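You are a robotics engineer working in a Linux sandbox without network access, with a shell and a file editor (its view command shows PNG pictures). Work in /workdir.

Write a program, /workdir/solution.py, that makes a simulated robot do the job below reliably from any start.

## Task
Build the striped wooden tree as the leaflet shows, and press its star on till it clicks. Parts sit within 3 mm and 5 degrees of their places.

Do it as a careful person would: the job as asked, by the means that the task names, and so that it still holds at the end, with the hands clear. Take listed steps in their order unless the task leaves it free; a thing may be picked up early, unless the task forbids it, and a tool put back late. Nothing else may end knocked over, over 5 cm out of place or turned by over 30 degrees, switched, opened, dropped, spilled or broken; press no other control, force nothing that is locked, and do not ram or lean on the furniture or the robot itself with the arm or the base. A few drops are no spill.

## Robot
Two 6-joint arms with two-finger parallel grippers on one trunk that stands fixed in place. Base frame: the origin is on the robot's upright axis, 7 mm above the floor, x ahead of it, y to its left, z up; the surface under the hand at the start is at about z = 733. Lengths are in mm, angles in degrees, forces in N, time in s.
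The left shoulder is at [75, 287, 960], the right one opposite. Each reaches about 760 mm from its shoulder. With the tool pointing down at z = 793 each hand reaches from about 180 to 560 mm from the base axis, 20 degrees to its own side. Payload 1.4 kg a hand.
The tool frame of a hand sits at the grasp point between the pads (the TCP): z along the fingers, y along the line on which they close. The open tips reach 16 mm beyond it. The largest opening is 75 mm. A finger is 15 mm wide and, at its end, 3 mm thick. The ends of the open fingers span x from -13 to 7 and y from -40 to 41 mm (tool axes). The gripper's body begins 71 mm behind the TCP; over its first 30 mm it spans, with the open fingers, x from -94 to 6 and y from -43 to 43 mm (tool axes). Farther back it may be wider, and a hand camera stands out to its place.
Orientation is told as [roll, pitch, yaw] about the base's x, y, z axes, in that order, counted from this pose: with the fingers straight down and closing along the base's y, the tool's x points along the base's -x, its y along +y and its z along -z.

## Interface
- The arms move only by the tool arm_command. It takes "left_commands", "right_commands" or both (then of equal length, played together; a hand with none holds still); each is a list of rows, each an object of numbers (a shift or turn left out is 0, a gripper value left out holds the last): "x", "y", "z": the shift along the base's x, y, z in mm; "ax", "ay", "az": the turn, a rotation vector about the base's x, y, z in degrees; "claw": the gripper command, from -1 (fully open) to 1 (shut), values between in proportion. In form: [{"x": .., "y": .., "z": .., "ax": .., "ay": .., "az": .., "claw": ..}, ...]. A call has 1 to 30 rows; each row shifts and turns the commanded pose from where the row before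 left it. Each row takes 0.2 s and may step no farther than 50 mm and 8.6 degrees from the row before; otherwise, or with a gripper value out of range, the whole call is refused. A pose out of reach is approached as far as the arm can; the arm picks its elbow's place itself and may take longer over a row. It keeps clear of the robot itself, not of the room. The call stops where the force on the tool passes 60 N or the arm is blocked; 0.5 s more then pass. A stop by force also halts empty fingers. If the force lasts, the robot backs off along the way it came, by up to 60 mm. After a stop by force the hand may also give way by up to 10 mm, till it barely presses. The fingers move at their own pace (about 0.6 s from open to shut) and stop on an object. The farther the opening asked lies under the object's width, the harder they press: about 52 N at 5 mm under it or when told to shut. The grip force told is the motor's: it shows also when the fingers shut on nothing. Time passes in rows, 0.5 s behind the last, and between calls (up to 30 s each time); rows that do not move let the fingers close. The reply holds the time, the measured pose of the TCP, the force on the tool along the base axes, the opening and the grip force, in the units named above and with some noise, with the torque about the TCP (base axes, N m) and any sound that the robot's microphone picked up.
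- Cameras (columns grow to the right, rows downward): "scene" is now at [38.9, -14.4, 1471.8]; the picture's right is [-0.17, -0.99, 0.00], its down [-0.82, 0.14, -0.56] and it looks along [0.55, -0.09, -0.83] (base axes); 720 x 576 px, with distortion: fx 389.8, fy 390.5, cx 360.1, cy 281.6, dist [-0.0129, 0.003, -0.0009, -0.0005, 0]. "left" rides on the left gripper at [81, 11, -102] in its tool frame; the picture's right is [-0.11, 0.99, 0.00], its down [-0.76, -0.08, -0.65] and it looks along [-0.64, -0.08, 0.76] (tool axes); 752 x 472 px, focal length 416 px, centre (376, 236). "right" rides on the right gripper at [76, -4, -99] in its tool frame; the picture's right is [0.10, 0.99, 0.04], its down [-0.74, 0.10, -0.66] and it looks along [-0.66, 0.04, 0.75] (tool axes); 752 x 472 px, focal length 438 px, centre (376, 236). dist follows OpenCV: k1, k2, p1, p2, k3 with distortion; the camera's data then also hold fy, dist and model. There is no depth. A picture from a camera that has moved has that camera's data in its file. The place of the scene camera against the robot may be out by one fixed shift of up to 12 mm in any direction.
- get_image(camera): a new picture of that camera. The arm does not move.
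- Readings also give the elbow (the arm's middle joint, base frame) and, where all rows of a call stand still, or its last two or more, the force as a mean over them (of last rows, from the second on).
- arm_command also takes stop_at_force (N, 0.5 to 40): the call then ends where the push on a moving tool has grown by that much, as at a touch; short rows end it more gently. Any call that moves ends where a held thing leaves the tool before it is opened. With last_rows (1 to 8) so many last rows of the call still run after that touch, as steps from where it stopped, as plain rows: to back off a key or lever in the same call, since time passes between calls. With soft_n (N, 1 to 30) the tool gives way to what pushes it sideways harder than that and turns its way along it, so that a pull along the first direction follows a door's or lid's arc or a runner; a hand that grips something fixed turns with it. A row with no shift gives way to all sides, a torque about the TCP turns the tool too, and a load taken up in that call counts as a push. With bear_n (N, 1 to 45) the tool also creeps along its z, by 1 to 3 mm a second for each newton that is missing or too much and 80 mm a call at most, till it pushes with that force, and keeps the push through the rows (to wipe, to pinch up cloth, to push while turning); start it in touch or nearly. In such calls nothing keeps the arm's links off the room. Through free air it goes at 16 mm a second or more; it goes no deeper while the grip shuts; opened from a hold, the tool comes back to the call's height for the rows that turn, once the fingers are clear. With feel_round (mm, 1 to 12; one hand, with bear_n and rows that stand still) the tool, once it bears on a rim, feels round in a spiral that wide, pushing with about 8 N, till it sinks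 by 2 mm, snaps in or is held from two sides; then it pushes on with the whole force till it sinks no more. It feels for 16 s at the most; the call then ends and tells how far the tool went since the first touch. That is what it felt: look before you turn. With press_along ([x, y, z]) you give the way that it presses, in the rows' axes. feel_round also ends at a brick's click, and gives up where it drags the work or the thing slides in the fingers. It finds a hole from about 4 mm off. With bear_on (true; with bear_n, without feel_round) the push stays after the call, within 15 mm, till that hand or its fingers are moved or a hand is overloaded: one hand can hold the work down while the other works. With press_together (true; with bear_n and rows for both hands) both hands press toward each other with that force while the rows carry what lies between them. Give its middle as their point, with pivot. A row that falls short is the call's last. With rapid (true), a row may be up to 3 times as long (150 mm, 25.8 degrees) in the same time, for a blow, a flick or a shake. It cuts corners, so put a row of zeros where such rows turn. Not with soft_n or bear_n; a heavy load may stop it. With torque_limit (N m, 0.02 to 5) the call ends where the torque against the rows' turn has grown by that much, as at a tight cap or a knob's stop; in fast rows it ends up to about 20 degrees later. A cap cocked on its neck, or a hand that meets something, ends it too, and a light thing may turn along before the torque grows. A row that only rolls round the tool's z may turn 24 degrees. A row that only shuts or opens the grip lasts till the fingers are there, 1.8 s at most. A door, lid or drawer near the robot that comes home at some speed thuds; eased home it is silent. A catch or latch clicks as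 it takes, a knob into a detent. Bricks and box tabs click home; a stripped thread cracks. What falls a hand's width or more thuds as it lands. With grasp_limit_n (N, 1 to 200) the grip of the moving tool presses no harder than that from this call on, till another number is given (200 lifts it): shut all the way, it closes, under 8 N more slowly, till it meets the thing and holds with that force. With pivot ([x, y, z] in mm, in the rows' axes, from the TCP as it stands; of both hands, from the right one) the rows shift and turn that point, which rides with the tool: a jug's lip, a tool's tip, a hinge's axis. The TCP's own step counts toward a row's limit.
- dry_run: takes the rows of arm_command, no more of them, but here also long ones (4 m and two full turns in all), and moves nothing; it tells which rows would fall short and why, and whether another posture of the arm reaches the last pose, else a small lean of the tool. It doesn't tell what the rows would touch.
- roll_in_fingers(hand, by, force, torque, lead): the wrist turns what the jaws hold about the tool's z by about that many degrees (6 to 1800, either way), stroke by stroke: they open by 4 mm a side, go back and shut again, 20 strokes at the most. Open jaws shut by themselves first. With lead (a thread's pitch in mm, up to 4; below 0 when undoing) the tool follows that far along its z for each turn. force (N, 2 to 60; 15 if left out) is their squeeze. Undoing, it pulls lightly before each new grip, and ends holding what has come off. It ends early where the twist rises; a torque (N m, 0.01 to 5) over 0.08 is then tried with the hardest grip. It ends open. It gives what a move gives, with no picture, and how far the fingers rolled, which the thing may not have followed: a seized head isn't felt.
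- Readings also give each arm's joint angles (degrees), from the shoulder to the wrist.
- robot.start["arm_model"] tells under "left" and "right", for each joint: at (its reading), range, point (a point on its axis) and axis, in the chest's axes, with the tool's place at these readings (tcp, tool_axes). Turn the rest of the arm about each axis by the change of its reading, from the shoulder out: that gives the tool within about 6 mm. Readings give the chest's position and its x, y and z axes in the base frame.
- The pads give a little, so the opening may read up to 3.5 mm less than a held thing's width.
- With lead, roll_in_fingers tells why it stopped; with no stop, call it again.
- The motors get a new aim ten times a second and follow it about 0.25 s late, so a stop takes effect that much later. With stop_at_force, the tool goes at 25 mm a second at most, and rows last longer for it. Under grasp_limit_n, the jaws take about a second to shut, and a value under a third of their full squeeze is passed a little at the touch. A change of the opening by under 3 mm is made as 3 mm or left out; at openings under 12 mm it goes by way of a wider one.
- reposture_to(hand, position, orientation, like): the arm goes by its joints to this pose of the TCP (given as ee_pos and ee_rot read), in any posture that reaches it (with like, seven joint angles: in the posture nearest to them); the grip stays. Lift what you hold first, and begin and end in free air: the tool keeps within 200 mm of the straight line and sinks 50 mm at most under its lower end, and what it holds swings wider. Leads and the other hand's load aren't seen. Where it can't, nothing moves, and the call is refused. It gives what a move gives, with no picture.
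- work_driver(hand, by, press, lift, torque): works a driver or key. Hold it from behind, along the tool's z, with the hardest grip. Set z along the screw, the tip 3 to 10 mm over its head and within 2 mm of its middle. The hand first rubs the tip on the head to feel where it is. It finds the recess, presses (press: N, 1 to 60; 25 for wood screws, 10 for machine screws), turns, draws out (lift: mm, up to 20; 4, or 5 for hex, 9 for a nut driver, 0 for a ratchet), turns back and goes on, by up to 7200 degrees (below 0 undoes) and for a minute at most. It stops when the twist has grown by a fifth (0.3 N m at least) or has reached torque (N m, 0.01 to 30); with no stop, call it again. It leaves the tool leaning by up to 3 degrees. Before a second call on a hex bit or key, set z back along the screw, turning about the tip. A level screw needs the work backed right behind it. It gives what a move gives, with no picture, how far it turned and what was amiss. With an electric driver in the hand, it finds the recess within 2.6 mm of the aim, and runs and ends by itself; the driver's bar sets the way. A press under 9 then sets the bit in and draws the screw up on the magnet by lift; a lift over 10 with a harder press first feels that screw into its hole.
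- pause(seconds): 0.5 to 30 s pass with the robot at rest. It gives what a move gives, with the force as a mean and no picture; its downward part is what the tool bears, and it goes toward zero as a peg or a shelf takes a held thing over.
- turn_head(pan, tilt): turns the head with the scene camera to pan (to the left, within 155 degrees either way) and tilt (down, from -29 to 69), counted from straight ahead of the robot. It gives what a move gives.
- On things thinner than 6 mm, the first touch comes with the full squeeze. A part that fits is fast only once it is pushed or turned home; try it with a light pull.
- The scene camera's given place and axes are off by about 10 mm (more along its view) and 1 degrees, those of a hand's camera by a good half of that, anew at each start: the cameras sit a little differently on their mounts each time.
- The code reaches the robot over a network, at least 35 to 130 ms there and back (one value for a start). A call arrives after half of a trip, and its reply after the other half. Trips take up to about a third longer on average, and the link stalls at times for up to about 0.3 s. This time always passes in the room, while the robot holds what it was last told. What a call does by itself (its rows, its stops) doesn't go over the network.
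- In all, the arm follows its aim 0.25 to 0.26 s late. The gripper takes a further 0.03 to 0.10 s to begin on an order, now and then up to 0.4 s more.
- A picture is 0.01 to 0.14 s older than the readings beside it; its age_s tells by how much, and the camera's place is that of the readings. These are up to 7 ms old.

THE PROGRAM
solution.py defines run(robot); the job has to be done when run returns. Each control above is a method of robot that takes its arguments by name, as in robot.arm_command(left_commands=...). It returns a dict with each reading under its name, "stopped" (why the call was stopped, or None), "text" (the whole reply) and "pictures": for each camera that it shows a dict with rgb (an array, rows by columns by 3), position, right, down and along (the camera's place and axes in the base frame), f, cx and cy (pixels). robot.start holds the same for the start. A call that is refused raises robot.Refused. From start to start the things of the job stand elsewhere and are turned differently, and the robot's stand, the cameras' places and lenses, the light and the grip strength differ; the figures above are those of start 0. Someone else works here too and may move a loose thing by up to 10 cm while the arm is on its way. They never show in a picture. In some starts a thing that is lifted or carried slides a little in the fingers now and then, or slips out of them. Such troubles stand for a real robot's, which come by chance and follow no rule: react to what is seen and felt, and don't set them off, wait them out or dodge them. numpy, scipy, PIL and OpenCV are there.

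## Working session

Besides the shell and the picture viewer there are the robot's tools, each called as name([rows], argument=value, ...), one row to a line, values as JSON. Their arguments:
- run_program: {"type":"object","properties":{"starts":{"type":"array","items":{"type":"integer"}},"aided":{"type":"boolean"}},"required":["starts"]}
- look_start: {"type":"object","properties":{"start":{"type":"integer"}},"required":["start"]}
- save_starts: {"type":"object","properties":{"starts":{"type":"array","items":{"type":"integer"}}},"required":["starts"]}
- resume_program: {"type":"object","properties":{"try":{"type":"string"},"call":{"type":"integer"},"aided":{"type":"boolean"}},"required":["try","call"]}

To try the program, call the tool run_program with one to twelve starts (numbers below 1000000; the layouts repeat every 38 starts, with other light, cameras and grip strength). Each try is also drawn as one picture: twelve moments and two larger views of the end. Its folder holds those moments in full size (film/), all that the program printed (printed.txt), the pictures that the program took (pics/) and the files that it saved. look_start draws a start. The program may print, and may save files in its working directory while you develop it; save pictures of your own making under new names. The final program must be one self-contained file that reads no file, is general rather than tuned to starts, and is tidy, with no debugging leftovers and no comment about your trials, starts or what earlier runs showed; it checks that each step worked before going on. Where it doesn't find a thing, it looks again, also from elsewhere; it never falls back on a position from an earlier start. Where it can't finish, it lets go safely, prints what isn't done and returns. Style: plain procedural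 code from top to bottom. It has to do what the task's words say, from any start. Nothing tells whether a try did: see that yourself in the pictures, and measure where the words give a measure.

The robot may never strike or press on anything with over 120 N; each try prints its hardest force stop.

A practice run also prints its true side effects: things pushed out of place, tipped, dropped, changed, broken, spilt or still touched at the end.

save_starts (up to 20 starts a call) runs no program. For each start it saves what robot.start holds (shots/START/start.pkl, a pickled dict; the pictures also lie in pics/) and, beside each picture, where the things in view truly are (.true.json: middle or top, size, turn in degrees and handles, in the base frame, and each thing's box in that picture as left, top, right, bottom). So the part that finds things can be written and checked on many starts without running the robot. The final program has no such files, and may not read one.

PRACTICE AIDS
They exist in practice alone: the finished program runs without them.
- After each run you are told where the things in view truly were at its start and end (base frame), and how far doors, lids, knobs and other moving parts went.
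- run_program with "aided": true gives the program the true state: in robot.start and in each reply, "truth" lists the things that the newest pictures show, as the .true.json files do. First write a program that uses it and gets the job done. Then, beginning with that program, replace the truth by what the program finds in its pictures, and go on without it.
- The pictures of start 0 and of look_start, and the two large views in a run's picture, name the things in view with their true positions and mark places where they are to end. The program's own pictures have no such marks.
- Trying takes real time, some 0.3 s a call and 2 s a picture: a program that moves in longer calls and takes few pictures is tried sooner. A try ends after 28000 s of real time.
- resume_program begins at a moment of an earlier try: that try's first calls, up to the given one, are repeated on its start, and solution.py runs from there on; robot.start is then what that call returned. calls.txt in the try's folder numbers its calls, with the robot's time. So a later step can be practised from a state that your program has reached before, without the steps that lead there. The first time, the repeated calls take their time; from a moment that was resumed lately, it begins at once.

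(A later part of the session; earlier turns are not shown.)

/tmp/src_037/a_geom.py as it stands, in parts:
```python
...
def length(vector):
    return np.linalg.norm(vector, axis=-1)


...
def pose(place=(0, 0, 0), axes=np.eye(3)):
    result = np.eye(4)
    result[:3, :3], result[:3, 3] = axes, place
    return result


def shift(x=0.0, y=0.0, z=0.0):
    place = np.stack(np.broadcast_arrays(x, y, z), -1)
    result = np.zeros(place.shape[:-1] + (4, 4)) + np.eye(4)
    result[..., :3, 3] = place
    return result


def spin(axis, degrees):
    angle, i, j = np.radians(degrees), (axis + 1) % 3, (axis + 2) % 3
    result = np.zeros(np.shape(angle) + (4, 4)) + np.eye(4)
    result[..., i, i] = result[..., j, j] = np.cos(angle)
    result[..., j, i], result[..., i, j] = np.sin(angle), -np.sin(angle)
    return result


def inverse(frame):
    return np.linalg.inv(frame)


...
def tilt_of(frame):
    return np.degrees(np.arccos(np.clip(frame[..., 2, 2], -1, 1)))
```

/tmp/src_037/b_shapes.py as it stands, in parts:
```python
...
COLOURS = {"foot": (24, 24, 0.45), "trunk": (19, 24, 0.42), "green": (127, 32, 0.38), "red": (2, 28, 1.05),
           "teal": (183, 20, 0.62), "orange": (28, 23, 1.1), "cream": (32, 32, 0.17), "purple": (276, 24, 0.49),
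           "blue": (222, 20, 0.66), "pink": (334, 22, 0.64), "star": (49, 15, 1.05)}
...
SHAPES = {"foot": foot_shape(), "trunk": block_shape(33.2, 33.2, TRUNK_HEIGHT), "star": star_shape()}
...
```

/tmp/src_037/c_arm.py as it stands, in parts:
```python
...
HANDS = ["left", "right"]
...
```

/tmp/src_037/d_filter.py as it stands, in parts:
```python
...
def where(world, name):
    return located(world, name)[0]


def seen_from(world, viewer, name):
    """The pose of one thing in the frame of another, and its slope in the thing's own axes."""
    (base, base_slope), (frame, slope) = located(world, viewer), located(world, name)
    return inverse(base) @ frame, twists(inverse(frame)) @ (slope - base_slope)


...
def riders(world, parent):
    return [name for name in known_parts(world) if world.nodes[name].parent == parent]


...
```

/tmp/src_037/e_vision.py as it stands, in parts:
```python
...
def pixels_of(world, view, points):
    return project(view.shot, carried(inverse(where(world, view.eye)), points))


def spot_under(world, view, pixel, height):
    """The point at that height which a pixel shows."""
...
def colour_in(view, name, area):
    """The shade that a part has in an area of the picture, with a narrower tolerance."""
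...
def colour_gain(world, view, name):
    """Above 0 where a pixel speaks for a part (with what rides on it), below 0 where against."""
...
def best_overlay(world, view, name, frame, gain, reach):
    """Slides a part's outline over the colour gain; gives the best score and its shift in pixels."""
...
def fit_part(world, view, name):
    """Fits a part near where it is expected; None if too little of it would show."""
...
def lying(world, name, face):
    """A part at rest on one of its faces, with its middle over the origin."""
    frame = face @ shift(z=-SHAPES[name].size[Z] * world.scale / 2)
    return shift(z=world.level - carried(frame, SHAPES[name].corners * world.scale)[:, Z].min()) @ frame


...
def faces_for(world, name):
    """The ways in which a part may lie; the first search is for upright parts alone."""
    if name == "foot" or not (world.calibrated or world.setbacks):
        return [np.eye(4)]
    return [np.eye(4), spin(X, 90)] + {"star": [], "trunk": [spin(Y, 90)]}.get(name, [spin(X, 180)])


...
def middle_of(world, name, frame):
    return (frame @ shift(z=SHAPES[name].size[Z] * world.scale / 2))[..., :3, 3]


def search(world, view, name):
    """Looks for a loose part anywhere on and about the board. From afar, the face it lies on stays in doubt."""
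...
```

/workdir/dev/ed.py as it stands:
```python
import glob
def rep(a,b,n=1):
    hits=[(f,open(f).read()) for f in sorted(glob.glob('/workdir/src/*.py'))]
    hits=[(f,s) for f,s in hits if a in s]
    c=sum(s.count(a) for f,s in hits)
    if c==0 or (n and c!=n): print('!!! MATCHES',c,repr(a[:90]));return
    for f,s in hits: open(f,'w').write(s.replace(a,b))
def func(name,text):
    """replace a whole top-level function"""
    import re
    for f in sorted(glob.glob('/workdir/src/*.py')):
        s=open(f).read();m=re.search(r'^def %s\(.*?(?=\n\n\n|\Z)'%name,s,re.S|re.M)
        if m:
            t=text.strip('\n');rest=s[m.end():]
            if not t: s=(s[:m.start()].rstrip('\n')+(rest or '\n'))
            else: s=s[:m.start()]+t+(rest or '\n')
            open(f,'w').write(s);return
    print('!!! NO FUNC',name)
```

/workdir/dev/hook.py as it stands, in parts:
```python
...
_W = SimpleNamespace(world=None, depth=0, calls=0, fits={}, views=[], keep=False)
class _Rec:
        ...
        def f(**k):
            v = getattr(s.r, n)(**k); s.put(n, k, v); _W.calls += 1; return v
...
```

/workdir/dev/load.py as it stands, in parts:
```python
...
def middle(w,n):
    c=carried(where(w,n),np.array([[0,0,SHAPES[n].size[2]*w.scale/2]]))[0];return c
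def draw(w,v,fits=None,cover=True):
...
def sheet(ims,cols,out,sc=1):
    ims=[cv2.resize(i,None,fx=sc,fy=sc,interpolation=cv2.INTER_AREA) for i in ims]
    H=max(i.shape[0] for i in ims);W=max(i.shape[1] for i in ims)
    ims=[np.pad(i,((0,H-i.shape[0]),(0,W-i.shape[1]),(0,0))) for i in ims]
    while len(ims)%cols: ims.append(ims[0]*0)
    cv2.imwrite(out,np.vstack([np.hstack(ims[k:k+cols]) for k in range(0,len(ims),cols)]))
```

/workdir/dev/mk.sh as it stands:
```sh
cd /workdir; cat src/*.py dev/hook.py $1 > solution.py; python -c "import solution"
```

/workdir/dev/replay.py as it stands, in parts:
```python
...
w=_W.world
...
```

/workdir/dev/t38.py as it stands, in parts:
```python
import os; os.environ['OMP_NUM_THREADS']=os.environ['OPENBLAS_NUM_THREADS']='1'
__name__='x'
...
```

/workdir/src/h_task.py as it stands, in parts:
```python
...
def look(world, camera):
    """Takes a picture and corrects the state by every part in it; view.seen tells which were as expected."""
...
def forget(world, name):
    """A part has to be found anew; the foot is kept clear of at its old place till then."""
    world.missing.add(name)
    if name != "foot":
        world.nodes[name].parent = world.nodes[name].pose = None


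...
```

View /workdir/dev/a.png

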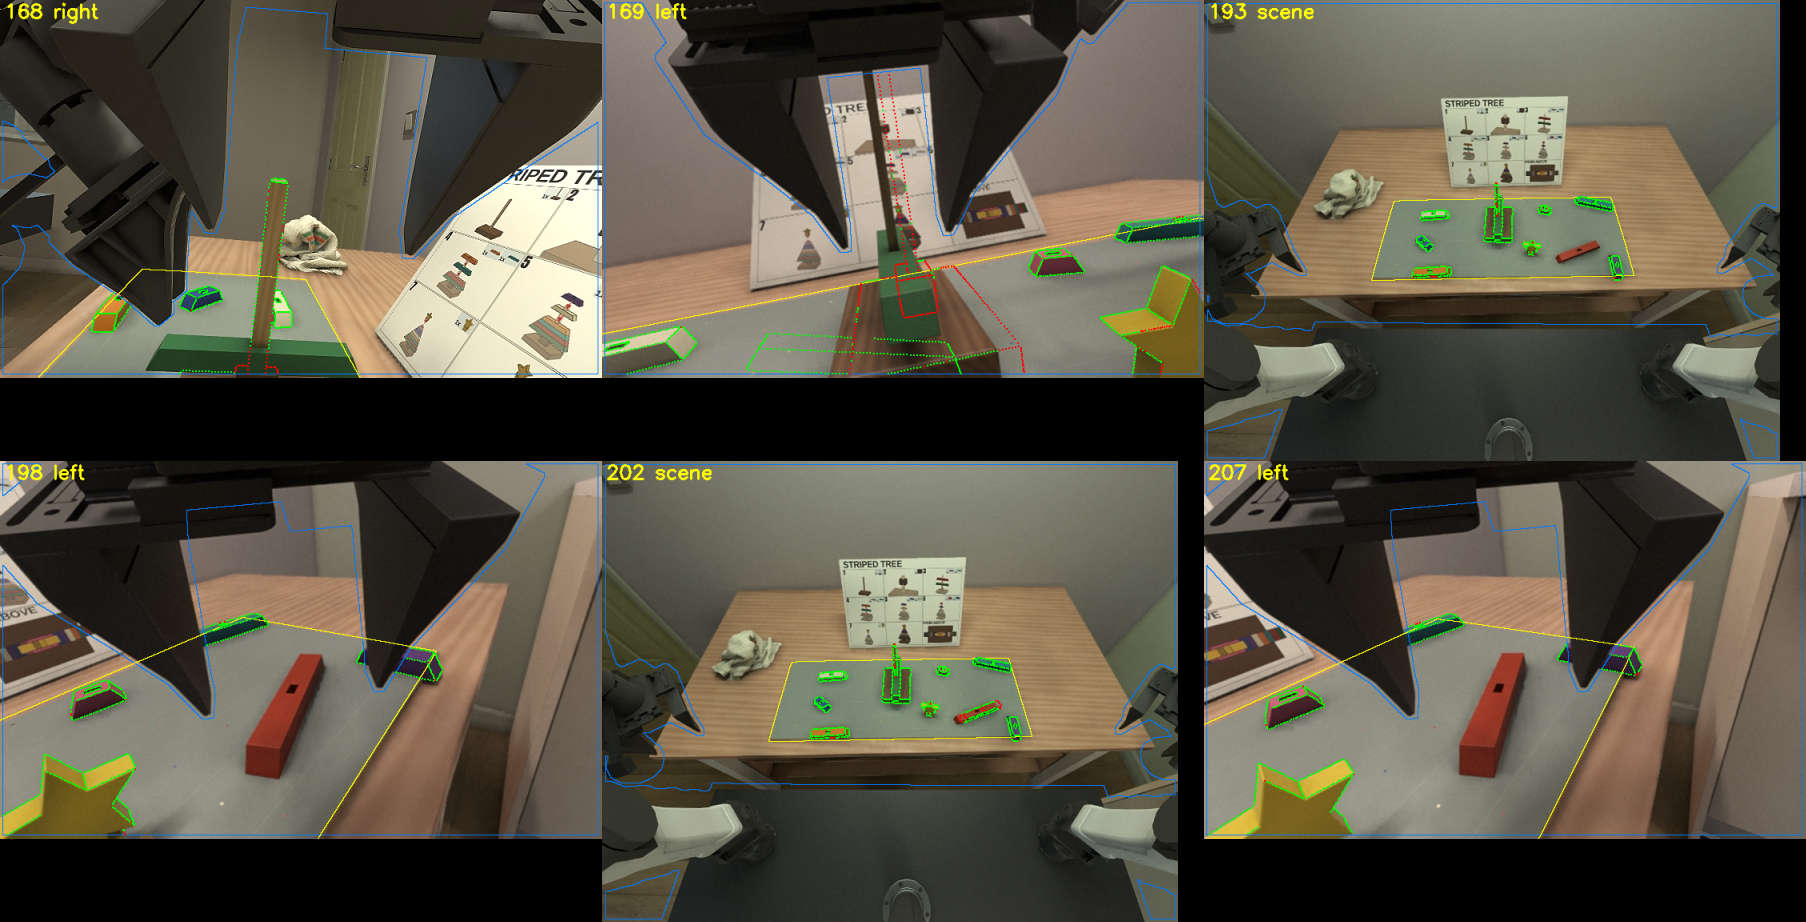

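```bash
cd /workdir && cat dev/t32.py dev/t33.py dev/t34.py; ls dev/*.pkl /tmp/*.pkl 2>/dev/null | head -50
```

```text
# re-do a recorded look with the new code: t32.py run call name
import sys; A=sys.argv[1:]; sys.argv=['x',A[0],*A[2:]]
s=open('/workdir/dev/replay.py').read()
s=s.replace("want=list(","""_tv=take_view; SAVED=[]
def take_view(w,c):
    r=w.robot; w.robot=None; w0=copy.deepcopy(w) if _W.calls+1 in want else None; w.robot=r
    v=_tv(w,c)
    if w0: SAVED.append((_W.calls,w0,c,v.shot))
    return v
want=list(""")
exec(s)
for c,w0,cam,shot in SAVED: pickle.dump((w0,cam,shot,A[1]),open('/workdir/dev/case_%s_%d.pkl'%(A[0],c),'wb'))
exec(open('/workdir/dev/load.py').read())
ims=[]
if os.environ.get('V'):
    _f=fit_part;_g=guesses_for
    def guesses_for(*a):
        r=_g(*a);print([round(x[0],2) for x in r]);return r
    def fit_part(w,v,m):
        r=_f(w,v,m)
        if m==n: print('   ',where(w,m)[:3,3],round(float(yaw_of(where(w,m)))),round(float(tilt_of(where(w,m)))),r and np.array([merit(r),r.support,r.share,r.surprise]))
        return r
for f in sorted(glob.glob('/workdir/dev/case_'+(sys.argv[1] if len(sys.argv)>1 else '')+'*.pkl')):
    w,cam,shot,n=pickle.load(open(f,'rb')); w.robot=SimpleNamespace(get_image=lambda camera:{'pictures':{cam:shot}})
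    forget(w,n); v=look(w,cam); r=search(w,v,n)
    print(f[13:],r,r and (where(w,n)[:3,3],round(float(yaw_of(where(w,n)))),round(float(tilt_of(where(w,n))))),w.level,where(w,'left stand')[:3,3],where(w,'right stand')[:3,3])
    im=draw(w,v,{n:fit_part(w,v,n)} if r else {}); ims.append(im if cam=='scene' else im[::-1,::-1])
sheet(ims,3,'/workdir/dev/a.png',.65)
exec(open('/workdir/dev/load.py').read())
ims=[]
_fe=fit_edges
def fit_edges(*a):
    r=_fe(*a); 
    if ON: print('   ',a[-1],a[-2][:6],r and (r.step,np.array([merit(r),r.support,r.surprise])))
    return r
_f=find_edges
def find_edges(v,own,s,reach):
    r=_f(v,own,s,reach); 
    if ON: FE.append((s.pixels,*r))
    return r
for c in sys.argv[2:]:
    ON=0;FE=[]
    w,cam,shot,n=pickle.load(open('/workdir/dev/case_%s_%s.pkl'%(sys.argv[1],c),'rb')); w.robot=SimpleNamespace(get_image=lambda camera:{'pictures':{cam:shot}})
    v=take_view(w,cam); ON=1; print(c,w.colours[n],colour_in(v,n,(outlines(w,v,[n])>0)&(v.cover==FAR))); f=fit_part(w,v,n)
    c0=FE[0][0].mean(0);k=2.2
    M=np.c_[np.eye(2)*k,190-k*c0]
    a=cv2.warpAffine(v.shot['rgb'][...,::-1].copy(),M,(380,380),flags=cv2.INTER_CUBIC)
    b=cv2.warpAffine(np.uint8(255*likeness(v,w.colours[n]))[...,None].repeat(3,2),M,(380,380))
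    for p,q,t in zip(*FE[0]):
        cv2.circle(a,tuple(np.int32(k*(p-c0)+190).tolist()),1,(255,255,0),-1); cv2.circle(a,tuple(np.int32(k*(q-c0)+190).tolist()),1,(0,255*float(t),255*(1-float(t))),-1)
    ims.append(np.vstack([a[::-1,::-1],b[::-1,::-1]]))
sheet(ims,4,'/workdir/dev/a.png')
/tmp/star_022_start14.pkl
/tmp/star_026_start195.pkl
/tmp/star_026_start201.pkl
/tmp/star_026_start203.pkl
/tmp/w343.pkl
dev/case_031_start299_190.pkl
dev/case_036_start307_113.pkl
dev/case_036_start307_114.pkl
dev/case_036_start307_118.pkl
dev/case_036_start307_132.pkl
dev/case_036_start307_135.pkl
dev/case_036_start307_171.pkl
dev/case_036_start307_88.pkl
dev/case_036_start307_93.pkl
dev/case_036_start327_499.pkl
dev/case_036_start327_502.pkl
dev/case_036_start334_230.pkl
dev/case_036_start334_233.pkl
dev/case_036_start334_243.pkl
dev/case_036_start334_298.pkl
dev/pp2.pkl
dev/pp7.pkl
dev/pp9.pkl
dev/startcams.pkl
dev/tt2.pkl
dev/tt7.pkl
dev/tt9.pkl
dev/w262.pkl
dev/w327.pkl
```

```bash
cd /workdir && python dev/t32.py 039_start346 red 168 198 207 226 && V=1 python dev/t33.py 039_start346_198 && V=1 python dev/t33.py 039_start346_2
```

```text
[0.41, 0.4, 0.4, 0.34]
    [ 464.03 -267.22  750.68] -60 90 [0.27 0.27 1.   3.24]
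    [ 464.03 -267.22  750.68] -60 90 [0.31 0.2  1.   5.27]
    [ 414.06 -221.48  750.68] 110 90 [0.4  0.32 1.   2.85]
    [ 414.06 -221.48  750.68] 110 90 [0.53 0.46 1.   7.77]
    [ 451.88 -260.23  756.36] 120 180 [ 0.59  0.39  1.   19.4 ]
    [ 451.88 -260.23  756.36] 120 180 [0.69 0.66 1.   7.52]
    [ 457.91 -270.83  738.73] 120 0 [ 0.69  0.74  1.   19.26]
    [ 457.91 -270.83  738.73] 120 0 [0.69 0.73 1.   9.54]
case_039_start346_198.pkl True (array([ 435.55, -235.99,  735.19]), 115, 6) 738.6841083437745 [ 9.25 -0.06  2.64] [ 5.    2.28 -0.61]
    [ 435.55 -235.99  735.19] 115 6 [0.69 0.73 1.   0.82]
[0.4, 0.39, 0.39, 0.33]
    [ 418.48 -233.9   750.67] 110 90 [ 0.39  0.33  1.   16.19]
    [ 418.48 -233.9   750.67] 110 90 [ 0.48  0.41  1.   17.3 ]
    [ 467.85 -272.66  750.67] -60 90 [0.38 0.31 1.   7.1 ]
    [ 467.85 -272.66  750.67] -60 90 [0.37 0.29 1.   1.92]
    [ 454.65 -265.78  756.35] 120 180 [ 0.57  0.39  1.   21.34]
    [ 454.65 -265.78  756.35] 120 180 [0.57 0.58 1.   9.58]
    [ 459.96 -275.15  738.72] 120 0 [ 0.64  0.7   1.   22.57]
    [ 459.96 -275.15  738.72] 120 0 [ 0.64  0.71  1.   10.7 ]
case_039_start346_207.pkl True (array([ 436.75, -239.  ,  734.25]), 115, 6) 738.680270234265 [ 9.97 -1.4   2.62] [ 5.62  1.13 -0.44]
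    [ 436.75 -239.    734.25] 115 6 [0.64 0.69 1.   1.12]
[0.42, 0.41, 0.41, 0.35]
    [ 429.81 -247.04  750.56] 120 90 [0.22 0.08 1.   3.19]
    [ 429.81 -247.04  750.56] 120 90 [0.35 0.21 1.   6.73]
    [ 463.15 -272.09  750.56] -60 90 [0.3  0.28 1.   2.3 ]
    [ 463.15 -272.09  750.56] -60 90 [0.3  0.26 1.   1.69]
    [ 451.25 -262.83  756.24] 120 180 [ 0.58  0.37  1.   18.25]
    [ 451.25 -262.83  756.24] 120 180 [0.63 0.58 1.   6.87]
    [ 457.63 -275.14  738.6 ] 120 0 [ 0.67  0.7   1.   20.48]
    [ 457.63 -275.14  738.6 ] 120 0 [0.69 0.7  1.   9.22]
case_039_start346_226.pkl True (array([ 436.64, -241.04,  734.32]), 116, 6) 738.5689876466145 [10.18 -3.87  2.61] [ 5.08 -1.75 -0.1 ]
    [ 436.64 -241.04  734.32] 116 6 [0.67 0.7  1.   2.78]
```

```bash
cd /workdir && cp -r src /tmp/src_039 && cat > /tmp/e.py <<'EOF'
exec(open('/workdir/dev/ed.py').read())
func('guesses_for', '''def overlaid(world, view, name, frame, height, gain, reach):
    """Slides a lying part over the table to where its outline suits the colour gain; gives the score and the pose."""
    anchor = np.r_[middle_of(world, name, frame)[:2], height]
    score, offset = best_overlay(world, view, name, inverse(where(world, view.eye)) @ frame, gain, reach)
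    return score, pose(spot_under(world, view, pixels_of(world, view, anchor)[0] + offset, height) - anchor) @ frame


def guesses_for(world, view, name):
    """Poses (with score and shade) at which a part's outline covers a patch that may have its colour."""
    height = world.level + {"foot": 15, "star": 30}.get(name, 10)
    zoom = view.shot["f"] / max(where(world, view.eye)[Z, 3] - height, 150)
    world.colours[name] = COLOURS[name]
    heat = cv2.GaussianBlur(np.maximum(colour_gain(world, view, name), 0), (0, 0), zoom * (24 if name == "foot" else 8))
    rows, columns = np.indices(heat.shape)
    faces, guesses = faces_for(world, name), []
    for _ in range(6):
        _, warmth, _, peak = cv2.minMaxLoc(heat)
        if warmth < 0.08:
            break
        away = np.hypot(columns - peak[0], rows - peak[1]) / zoom
        reach = SHAPES[name].size[X] / 2 + 10
        heat[away < reach] = 0
        world.colours[name] = colour_in(view, name, away < 12)
        patch = height, colour_gain(world, view, name), int(zoom * reach)
        spot = shift(*spot_under(world, view, np.array(peak), height)[:2])
        for face in faces:
            turns = spot @ spin(Z, np.arange(0, 360 if face[Z, Y] > 0.5 else 180, 10)) @ lying(world, name, face)
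            scores, frames = zip(*(overlaid(world, view, name, turned, *patch) for turned in turns))
            if view.camera in HANDS:  # from close by, the outline changes much with the place
                scores, frames = zip(*(overlaid(world, view, name, frame, *patch) for frame in frames))
            for i in np.flatnonzero((scores >= np.roll(scores, 1)) & (scores > np.roll(scores, -1))):
                guesses.append((scores[i], frames[i], world.colours[name]))
    guesses.sort(key=lambda guess: -guess[0])
    return [guess for guess in guesses[:3 + 2 * len(faces)] if guess[0] > max(0.25, 0.7 * guesses[0][0])]
''')
EOF
python dev/t33.py > /tmp/before.txt; python /tmp/e.py; time python dev/t33.py > /tmp/after.txt; cut -c1-90 /tmp/before.txt; echo; cut -c1-90 /tmp/after.txt; V=1 python dev/t33.py 039_start346_198
```

```text
case_031_start299_190.pkl True (array([ 462.33, -384.84,  749.42]), 170, 1) 750.0078947563
case_036_start307_113.pkl False False 737.8576079914095 [-0.47 -2.83 -5.06] [-23.75  -8.05
case_036_start307_114.pkl False False 737.8688033084466 [-0.49 -2.85 -5.04] [-23.8   -8.04
case_036_start307_118.pkl True (array([507.79, 139.29, 761.9 ]), -142, 87) 737.80774033548
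case_036_start307_132.pkl False False 737.8762526257296 [-0.75 -2.82 -5.14] [-24.18  -7.97
case_036_start307_135.pkl False False 738.000037977207 [-0.76 -2.79 -5.06] [-24.12  -7.96 
case_036_start307_171.pkl False False 738.0859837220703 [-1.21 -2.86 -5.13] [-24.38  -8.11
case_036_start307_88.pkl False False 737.8033721018588 [ 0.31 -2.89 -5.26] [-23.44  -7.85 
case_036_start307_93.pkl False False 738.054479075412 [ 0.27 -2.76 -5.02] [-23.39  -7.65  
case_036_start327_499.pkl True (array([ 653.69, -301.  ,  765.24]), 145, 175) 747.84315151
case_036_start327_502.pkl True (array([ 667.77, -313.34,  743.27]), 140, 0) 747.8391501449
case_036_start334_230.pkl True (array([210.82, 396.67, 753.92]), 11, 1) 753.8790729520733 
case_036_start334_233.pkl True (array([210.42, 397.15, 754.11]), 11, 1) 753.8392639170794 
case_036_start334_243.pkl True (array([209.58, 397.27, 754.32]), 11, 0) 753.852550320579 [
case_036_start334_298.pkl True (array([210.42, 396.67, 753.78]), 11, 2) 753.9374806710229 
case_039_start346_168.pkl False False 738.4872650231301 [8.63 1.73 2.48] [ 3.48  2.49 -0.2
case_039_start346_198.pkl True (array([ 435.55, -235.99,  735.19]), 115, 6) 738.6841083437
case_039_start346_207.pkl True (array([ 436.75, -239.  ,  734.25]), 115, 6) 738.6802702342
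case_039_start346_226.pkl True (array([ 436.64, -241.04,  734.32]), 116, 6) 738.5689876466

case_031_start299_190.pkl True (array([ 462.37, -384.85,  749.42]), 170, 1) 750.0083006580
case_036_start307_113.pkl True (array([496.57, 101.8 , 746.68]), 129, 10) 737.867695830115
case_036_start307_114.pkl False False 737.8688033084466 [-0.49 -2.85 -5.04] [-23.8   -8.04
case_036_start307_118.pkl True (array([507.79, 139.29, 761.9 ]), -142, 87) 737.80774033547
case_036_start307_132.pkl False False 737.8762526257296 [-0.75 -2.82 -5.14] [-24.18  -7.97
case_036_start307_135.pkl False False 738.000037977207 [-0.76 -2.79 -5.06] [-24.12  -7.96 
case_036_start307_171.pkl False False 738.0859837220703 [-1.21 -2.86 -5.13] [-24.38  -8.11
case_036_start307_88.pkl False False 737.8033721018588 [ 0.31 -2.89 -5.26] [-23.44  -7.85 
case_036_start307_93.pkl True (array([486.37,  94.83, 749.29]), 37, 90) 738.0542471617841 
case_036_start327_499.pkl True (array([ 653.69, -301.  ,  765.24]), 145, 175) 747.84315151
case_036_start327_502.pkl True (array([ 667.77, -313.34,  743.27]), 140, 0) 747.8394896477
case_036_start334_230.pkl True (array([210.82, 396.67, 753.92]), 11, 1) 753.8790729520713 
case_036_start334_233.pkl True (array([210.41, 397.14, 754.11]), 11, 1) 753.8394326053225 
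case_036_start334_243.pkl True (array([209.62, 397.28, 754.32]), 11, 0) 753.8518633423158 
case_036_start334_298.pkl True (array([210.47, 396.69, 753.77]), 11, 2) 753.9367881212586 
case_039_start346_168.pkl False False 738.4872650231301 [8.63 1.73 2.48] [ 3.48  2.49 -0.2
case_039_start346_198.pkl True (array([ 426.01, -217.1 ,  738.26]), 112, 1) 738.7267248899
case_039_start346_207.pkl True (array([ 426.44, -218.7 ,  737.97]), 112, 1) 738.7168604720
case_039_start346_226.pkl True (array([ 425.98, -221.69,  738.28]), 112, 1) 738.6039586439
[0.76, 0.75, 0.74, 0.63, 0.55]
    [ 426.57 -221.61  738.73] 110 0 [0.99 0.99 1.   0.3 ]
    [ 426.57 -221.61  738.73] 110 0 [0.99 1.   1.   0.23]
    [ 430.06 -210.35  750.68] -70 90 [0.46 0.38 1.   4.2 ]
    [ 430.06 -210.35  750.68] -70 90 [0.43 0.38 1.   1.56]
    [ 412.24 -210.58  750.68] 110 90 [0.4  0.32 1.   2.63]
    [ 412.24 -210.58  750.68] 110 90 [0.53 0.47 1.   4.5 ]
    [ 427.52 -223.95  756.36] 110 180 [0.73 0.75 1.   1.7 ]
    [ 427.52 -223.95  756.36] 110 180 [0.59 0.38 1.   1.19]
    [ 408.94 -141.59  750.68] -30 90 [0.07 0.07 0.62 1.73]
    [ 408.94 -141.59  750.68] -30 90 [0.08 0.08 0.6  2.26]
case_039_start346_198.pkl True (array([ 426.01, -217.1 ,  738.26]), 112, 1) 738.7267248899745 [8.85 1.02 2.7 ] [ 4.63  3.36 -0.62]
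    [ 426.01 -217.1   738.26] 112 1 [0.99 1.   1.   0.01]
real	0m29.780s
user	0m41.403s
sys	0m0.394s
```

```bash
cd /workdir && cat runs/03[16789]_*/out.txt | grep -o 'SETBACK.*' | sed 's/the [a-z]* part/the X part/; s/row [0-9]*/row/' | sort | uniq -c | sort -rn; cat > dev/t40.py <<'EOF'
# saves hand-camera looks of a run: t40.py run
import os; os.environ['OMP_NUM_THREADS']=os.environ['OPENBLAS_NUM_THREADS']='1'
import sys; A=sys.argv[1:]; sys.argv=['x',A[0]]
s=open('/workdir/dev/replay.py').read()
s=s.replace("want=list(","""_tv=take_view; SAVED=[]; RG=np.random.default_rng(0)
def take_view(w,c):
    r=w.robot; w.robot=None; w0=copy.deepcopy(w) if c!='scene' and w.calibrated and RG.random()<.3 else None; w.robot=r
    v=_tv(w,c)
    if w0: w0.reply=None; SAVED.append((_W.calls,w0,c,v.shot))
    return v
want=list(""")
exec(s)
pickle.dump(SAVED,open('/tmp/looks_%s.pkl'%A[0],'wb')); print(len(SAVED),_W.calls)
EOF
(python dev/t40.py 038_start342; python dev/t40.py 039_start345) & (python dev/t40.py 038_start344;  python dev/t40.py 039_start346); wait
```

```text
     19 SETBACK the X part is not where it was
     17 SETBACK the X part can't be set down
     16 SETBACK the scene camera doesn't see the board
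     15 SETBACK the X part lies elsewhere than was thought
     13 SETBACK the X part lies where it can't be taken
     11 SETBACK the X part did not go onto the post
      6 SETBACK the right hand finds no place to look from
      6 SETBACK stopped in row (left hand): the held thing left the tool
      4 SETBACK the foot is not where it was
      3 SETBACK the X part is not at the fingers
      3 SETBACK stopped in row (right hand): the held thing left the tool
      3 SETBACK stopped in row (right hand): the arm was blocked
      2 SETBACK the star did not click
      2 SETBACK the X part does not show in its place
      2 SETBACK the X part does not come in line with the post
      1 SETBACK the left arm fell short
      1 SETBACK the left arm can't reach that far
38 538
41 591
46 648
46 678
```

```bash
cd /workdir && cat > dev/t41.py <<'EOF'
import os; os.environ['OMP_NUM_THREADS']=os.environ['OPENBLAS_NUM_THREADS']='1'
exec(open('/workdir/dev/load.py').read()); cv2.setNumThreads(1)
rng=np.random.default_rng(1); ims=[]; T=[]
for run_ in sys.argv[2:]:
  for c,w0,cam,shot in pickle.load(open('/tmp/looks_%s.pkl'%run_,'rb')):
    w=copy.deepcopy(w0); R=SimpleNamespace(get_image=lambda camera:{'pictures':{cam:shot}}); w.robot=R
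    v=look(w,cam); names=[n for n in riders(w,None) if v.seen[n] and n!='foot']
    names=[n for n in names if (lambda f:f and f.share>.8)(fit_part(w,v,n)) and seen_from(w,v.eye,n)[0][Z,3]<400]
    for n in rng.permutation(names)[:2]:
        w2=copy.deepcopy(w0); w2.robot=R; forget(w2,n); v2=look(w2,cam); t=time.time(); r=search(w2,v2,n); T.append(time.time()-t)
        d=r and length(middle(w,n)-middle(w2,n)); dt=r and abs(tilt_of(where(w,n))-tilt_of(where(w2,n)))
        ok=r and d<6 and dt<15
        print('ok ' if ok else 'BAD',run_,c,cam,n,r,round(float(d),1),round(float(dt)),'dist',seen_from(w,v.eye,n)[0][Z,3].round(),flush=True)
        if not ok:
            im=draw(w2,v2,{n:fit_part(w2,v2,n)} if r else {})[::-1,::-1].copy(); cv2.putText(im,'%d %s'%(c,n),(5,22),0,.8,(0,255,255),2); ims.append(im)
print('time',np.mean(T),np.max(T))
if ims: sheet(ims[:9],3,'/workdir/dev/%s.png'%sys.argv[1],.7)
EOF
python dev/t41.py a 038_start342 039_start345 > /tmp/m1.txt 2>&1 & python dev/t41.py b 038_start344 039_start346 > /tmp/m2.txt 2>&1; wait; cat /tmp/m1.txt /tmp/m2.txt | grep -c '^ok'; grep -hv '^ok' /tmp/m1.txt /tmp/m2.txt; grep -l 'blocked' runs/03*/out.txt
```

```text
100
BAD 038_start342 107 left green True 24.0 5 dist 252.0
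BAD 038_start342 112 left green False 0.0 0 dist 203.0
BAD 038_start342 231 right orange False 0.0 0 dist 166.0
BAD 039_start345 210 right red False 0.0 0 dist 201.0
BAD 039_start345 275 left teal False 0.0 0 dist 162.0
BAD 039_start345 292 right orange False 0.0 0 dist 363.0
BAD 039_start345 449 right purple True 34.3 90 dist 167.0
BAD 039_start345 617 left star False 0.0 0 dist 146.0
time 1.3944005715219598 8.418320178985596
BAD 038_start344 231 right teal True 7.1 177 dist 176.0
BAD 039_start346 213 right red True 6.9 5 dist 244.0
BAD 039_start346 238 right red False 0.0 0 dist 189.0
BAD 039_start346 397 left cream False 0.0 0 dist 131.0
time 1.2031068801879883 3.389242172241211
runs/031_start289/out.txt
runs/032_start289/out.txt
runs/034_start289/out.txt
runs/035_start289/out.txt
```

View /workdir/dev/a.png

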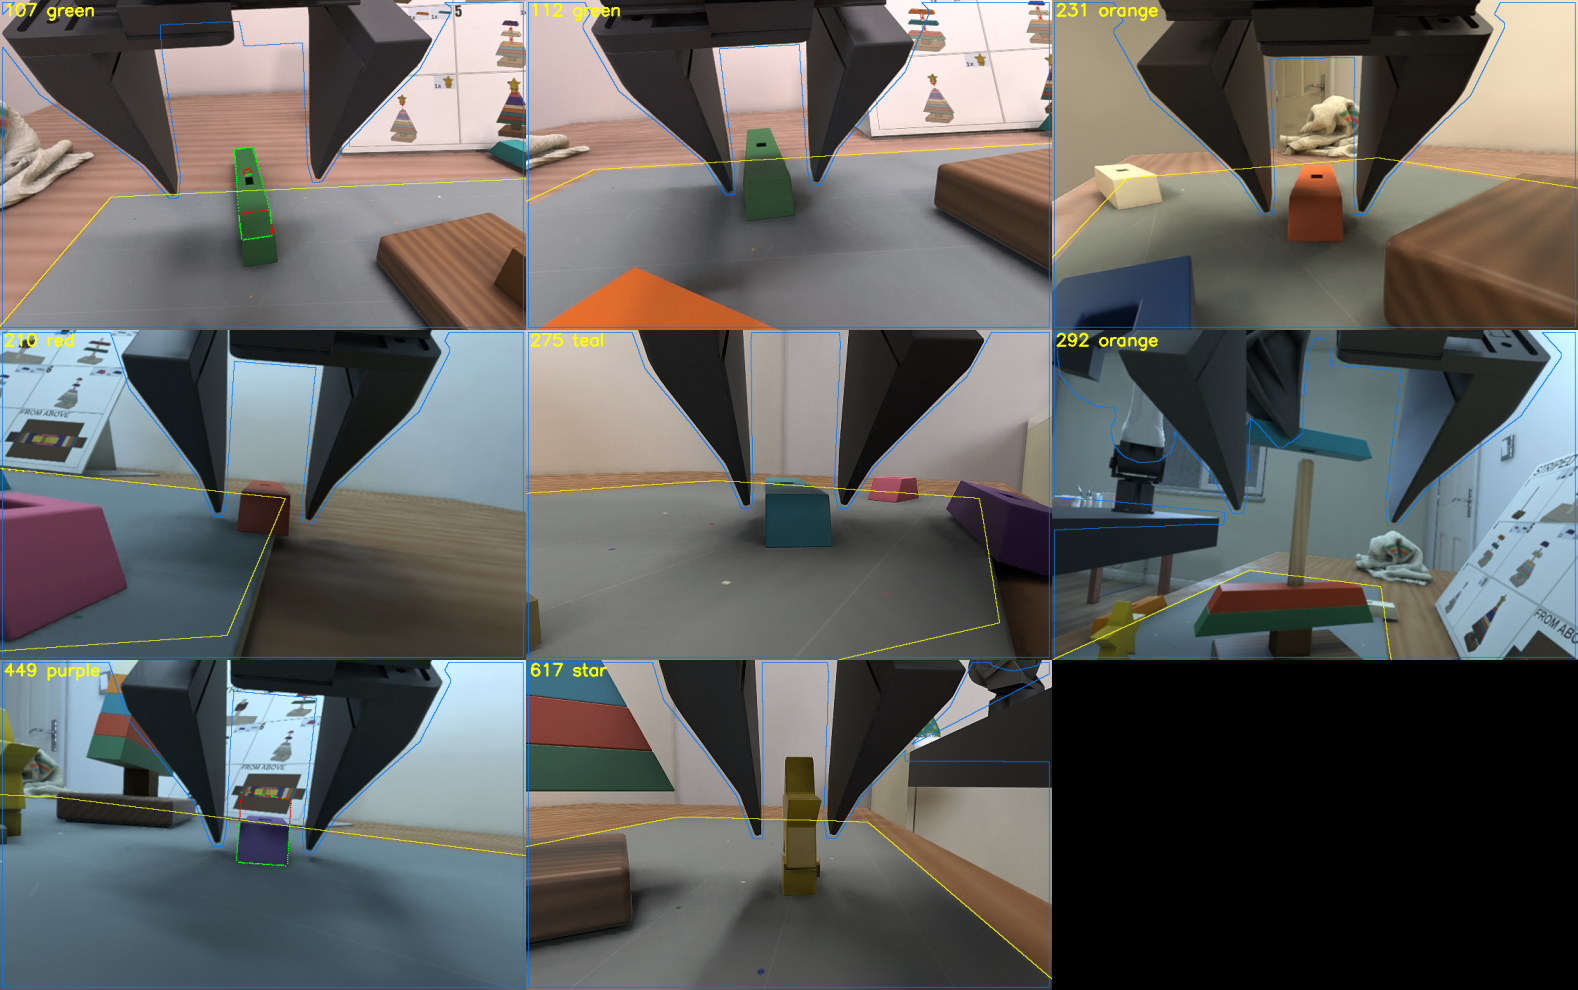

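```bash
cd /workdir && cat > /tmp/e.py <<'EOF'
exec(open('/workdir/dev/ed.py').read())
rep('''    faces, guesses = faces_for(world, name), []
''','''    faces, close, guesses = faces_for(world, name), view.camera in HANDS, []
''')
rep('''            turns = spot @ spin(Z, np.arange(0, 360 if face[Z, Y] > 0.5 else 180, 10)) @ lying(world, name, face)
            scores, frames = zip(*(overlaid(world, view, name, turned, *patch) for turned in turns))
            if view.camera in HANDS:  # from close by, the outline changes much with the place
                scores, frames = zip(*(overlaid(world, view, name, frame, *patch) for frame in frames))
''','''            turns = np.arange(0, 360 if face[Z, Y] > 0.5 else 180, 5 if close else 10)
            frames = spot @ spin(Z, turns) @ lying(world, name, face)
            for _ in range(2 if close else 1):  # from close by, the outline changes much with the place
                scores, frames = zip(*(overlaid(world, view, name, frame, *patch) for frame in frames))
''')
EOF
python /tmp/e.py; python dev/t41.py a 038_start342 039_start345 > /tmp/m1.txt 2>&1 & python dev/t41.py b 038_start344 039_start346 > /tmp/m2.txt 2>&1; wait; cat /tmp/m1.txt /tmp/m2.txt | grep -c '^ok'; grep -hv '^ok' /tmp/m1.txt /tmp/m2.txt;  python dev/t33.py | cut -c1-90 | grep -v start307
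```

```text
101
BAD 038_start342 112 left green False 0.0 0 dist 203.0
BAD 038_start342 231 right orange False 0.0 0 dist 166.0
BAD 039_start345 210 right red False 0.0 0 dist 201.0
BAD 039_start345 275 left teal False 0.0 0 dist 162.0
BAD 039_start345 292 right orange False 0.0 0 dist 363.0
BAD 039_start345 449 right purple True 34.3 90 dist 167.0
BAD 039_start345 617 left star False 0.0 0 dist 146.0
time 2.4522981016259444 18.062314987182617
BAD 038_start344 231 right teal True 6.2 1 dist 176.0
BAD 039_start346 213 right red True 6.8 5 dist 244.0
BAD 039_start346 238 right red False 0.0 0 dist 189.0
BAD 039_start346 397 left cream False 0.0 0 dist 131.0
time 2.012363082712347 6.614786863327026
case_031_start299_190.pkl False False 750.0231848285616 [-0.49  0.59 -1.  ] [ 4.05  0.03 -
case_036_start327_499.pkl True (array([ 653.69, -301.  ,  765.24]), 145, 175) 747.84315151
case_036_start327_502.pkl True (array([ 667.86, -313.25,  743.23]), 140, 0) 747.8412895728
case_036_start334_230.pkl True (array([210.82, 396.67, 753.92]), 11, 1) 753.8790729520713 
case_036_start334_233.pkl True (array([210.41, 397.14, 754.11]), 11, 1) 753.8394326053225 
case_036_start334_243.pkl True (array([209.62, 397.28, 754.32]), 11, 0) 753.8518633423158 
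case_036_start334_298.pkl True (array([210.47, 396.69, 753.77]), 11, 2) 753.9367881212586 
case_039_start346_168.pkl False False 738.4872650231301 [8.63 1.73 2.48] [ 3.48  2.49 -0.2
case_039_start346_198.pkl True (array([ 426.03, -217.08,  738.25]), 112, 1) 738.7264282842
case_039_start346_207.pkl True (array([ 426.51, -218.74,  737.91]), 112, 1) 738.7166377961
case_039_start346_226.pkl True (array([ 425.98, -221.65,  738.29]), 112, 1) 738.6032462725
```

```bash
cd /workdir && V=1 python dev/t33.py 031_start299
```

```text
[0.45, 0.44, 0.44, 0.42]
    [ 513.4  -397.54  767.6 ] 165 180 [ 0.39  0.3   0.71 11.6 ]
    [ 513.4  -397.54  767.6 ] 165 180 [0.4  0.3  0.72 7.36]
    [ 460.28 -373.42  761.93] -10 90 [ 0.86  0.81  0.34 32.29]
    [ 460.28 -373.42  761.93] -10 90 [0.47 0.38 0.65 0.67]
    [ 491.58 -398.85  761.93] 165 90 [0.45 0.4  0.82 1.59]
    [ 491.58 -398.85  761.93] 165 90 [0.43 0.39 0.82 1.72]
    [ 501.89 -393.98  750.02] 165 0 [0.35 0.3  0.96 0.93]
    [ 501.89 -393.98  750.02] 165 0 [0.36 0.31 0.96 0.95]
case_031_start299_190.pkl False False 750.0231848285616 [-0.49  0.59 -1.  ] [ 4.05  0.03 -1.86]
```

View /workdir/dev/a.png

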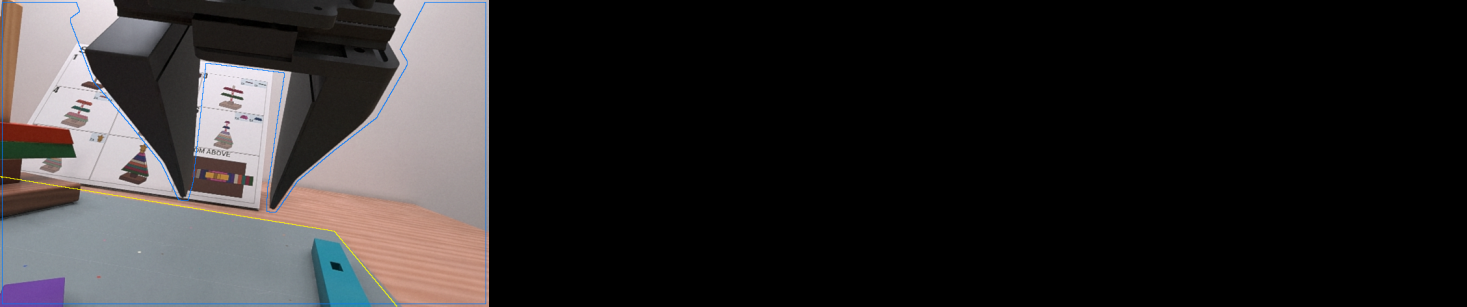

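```bash
cd /workdir && sh dev/mk.sh && rm -rf /tmp/src_040 && cp -r src /tmp/src_040
```

```text
(no output)
```

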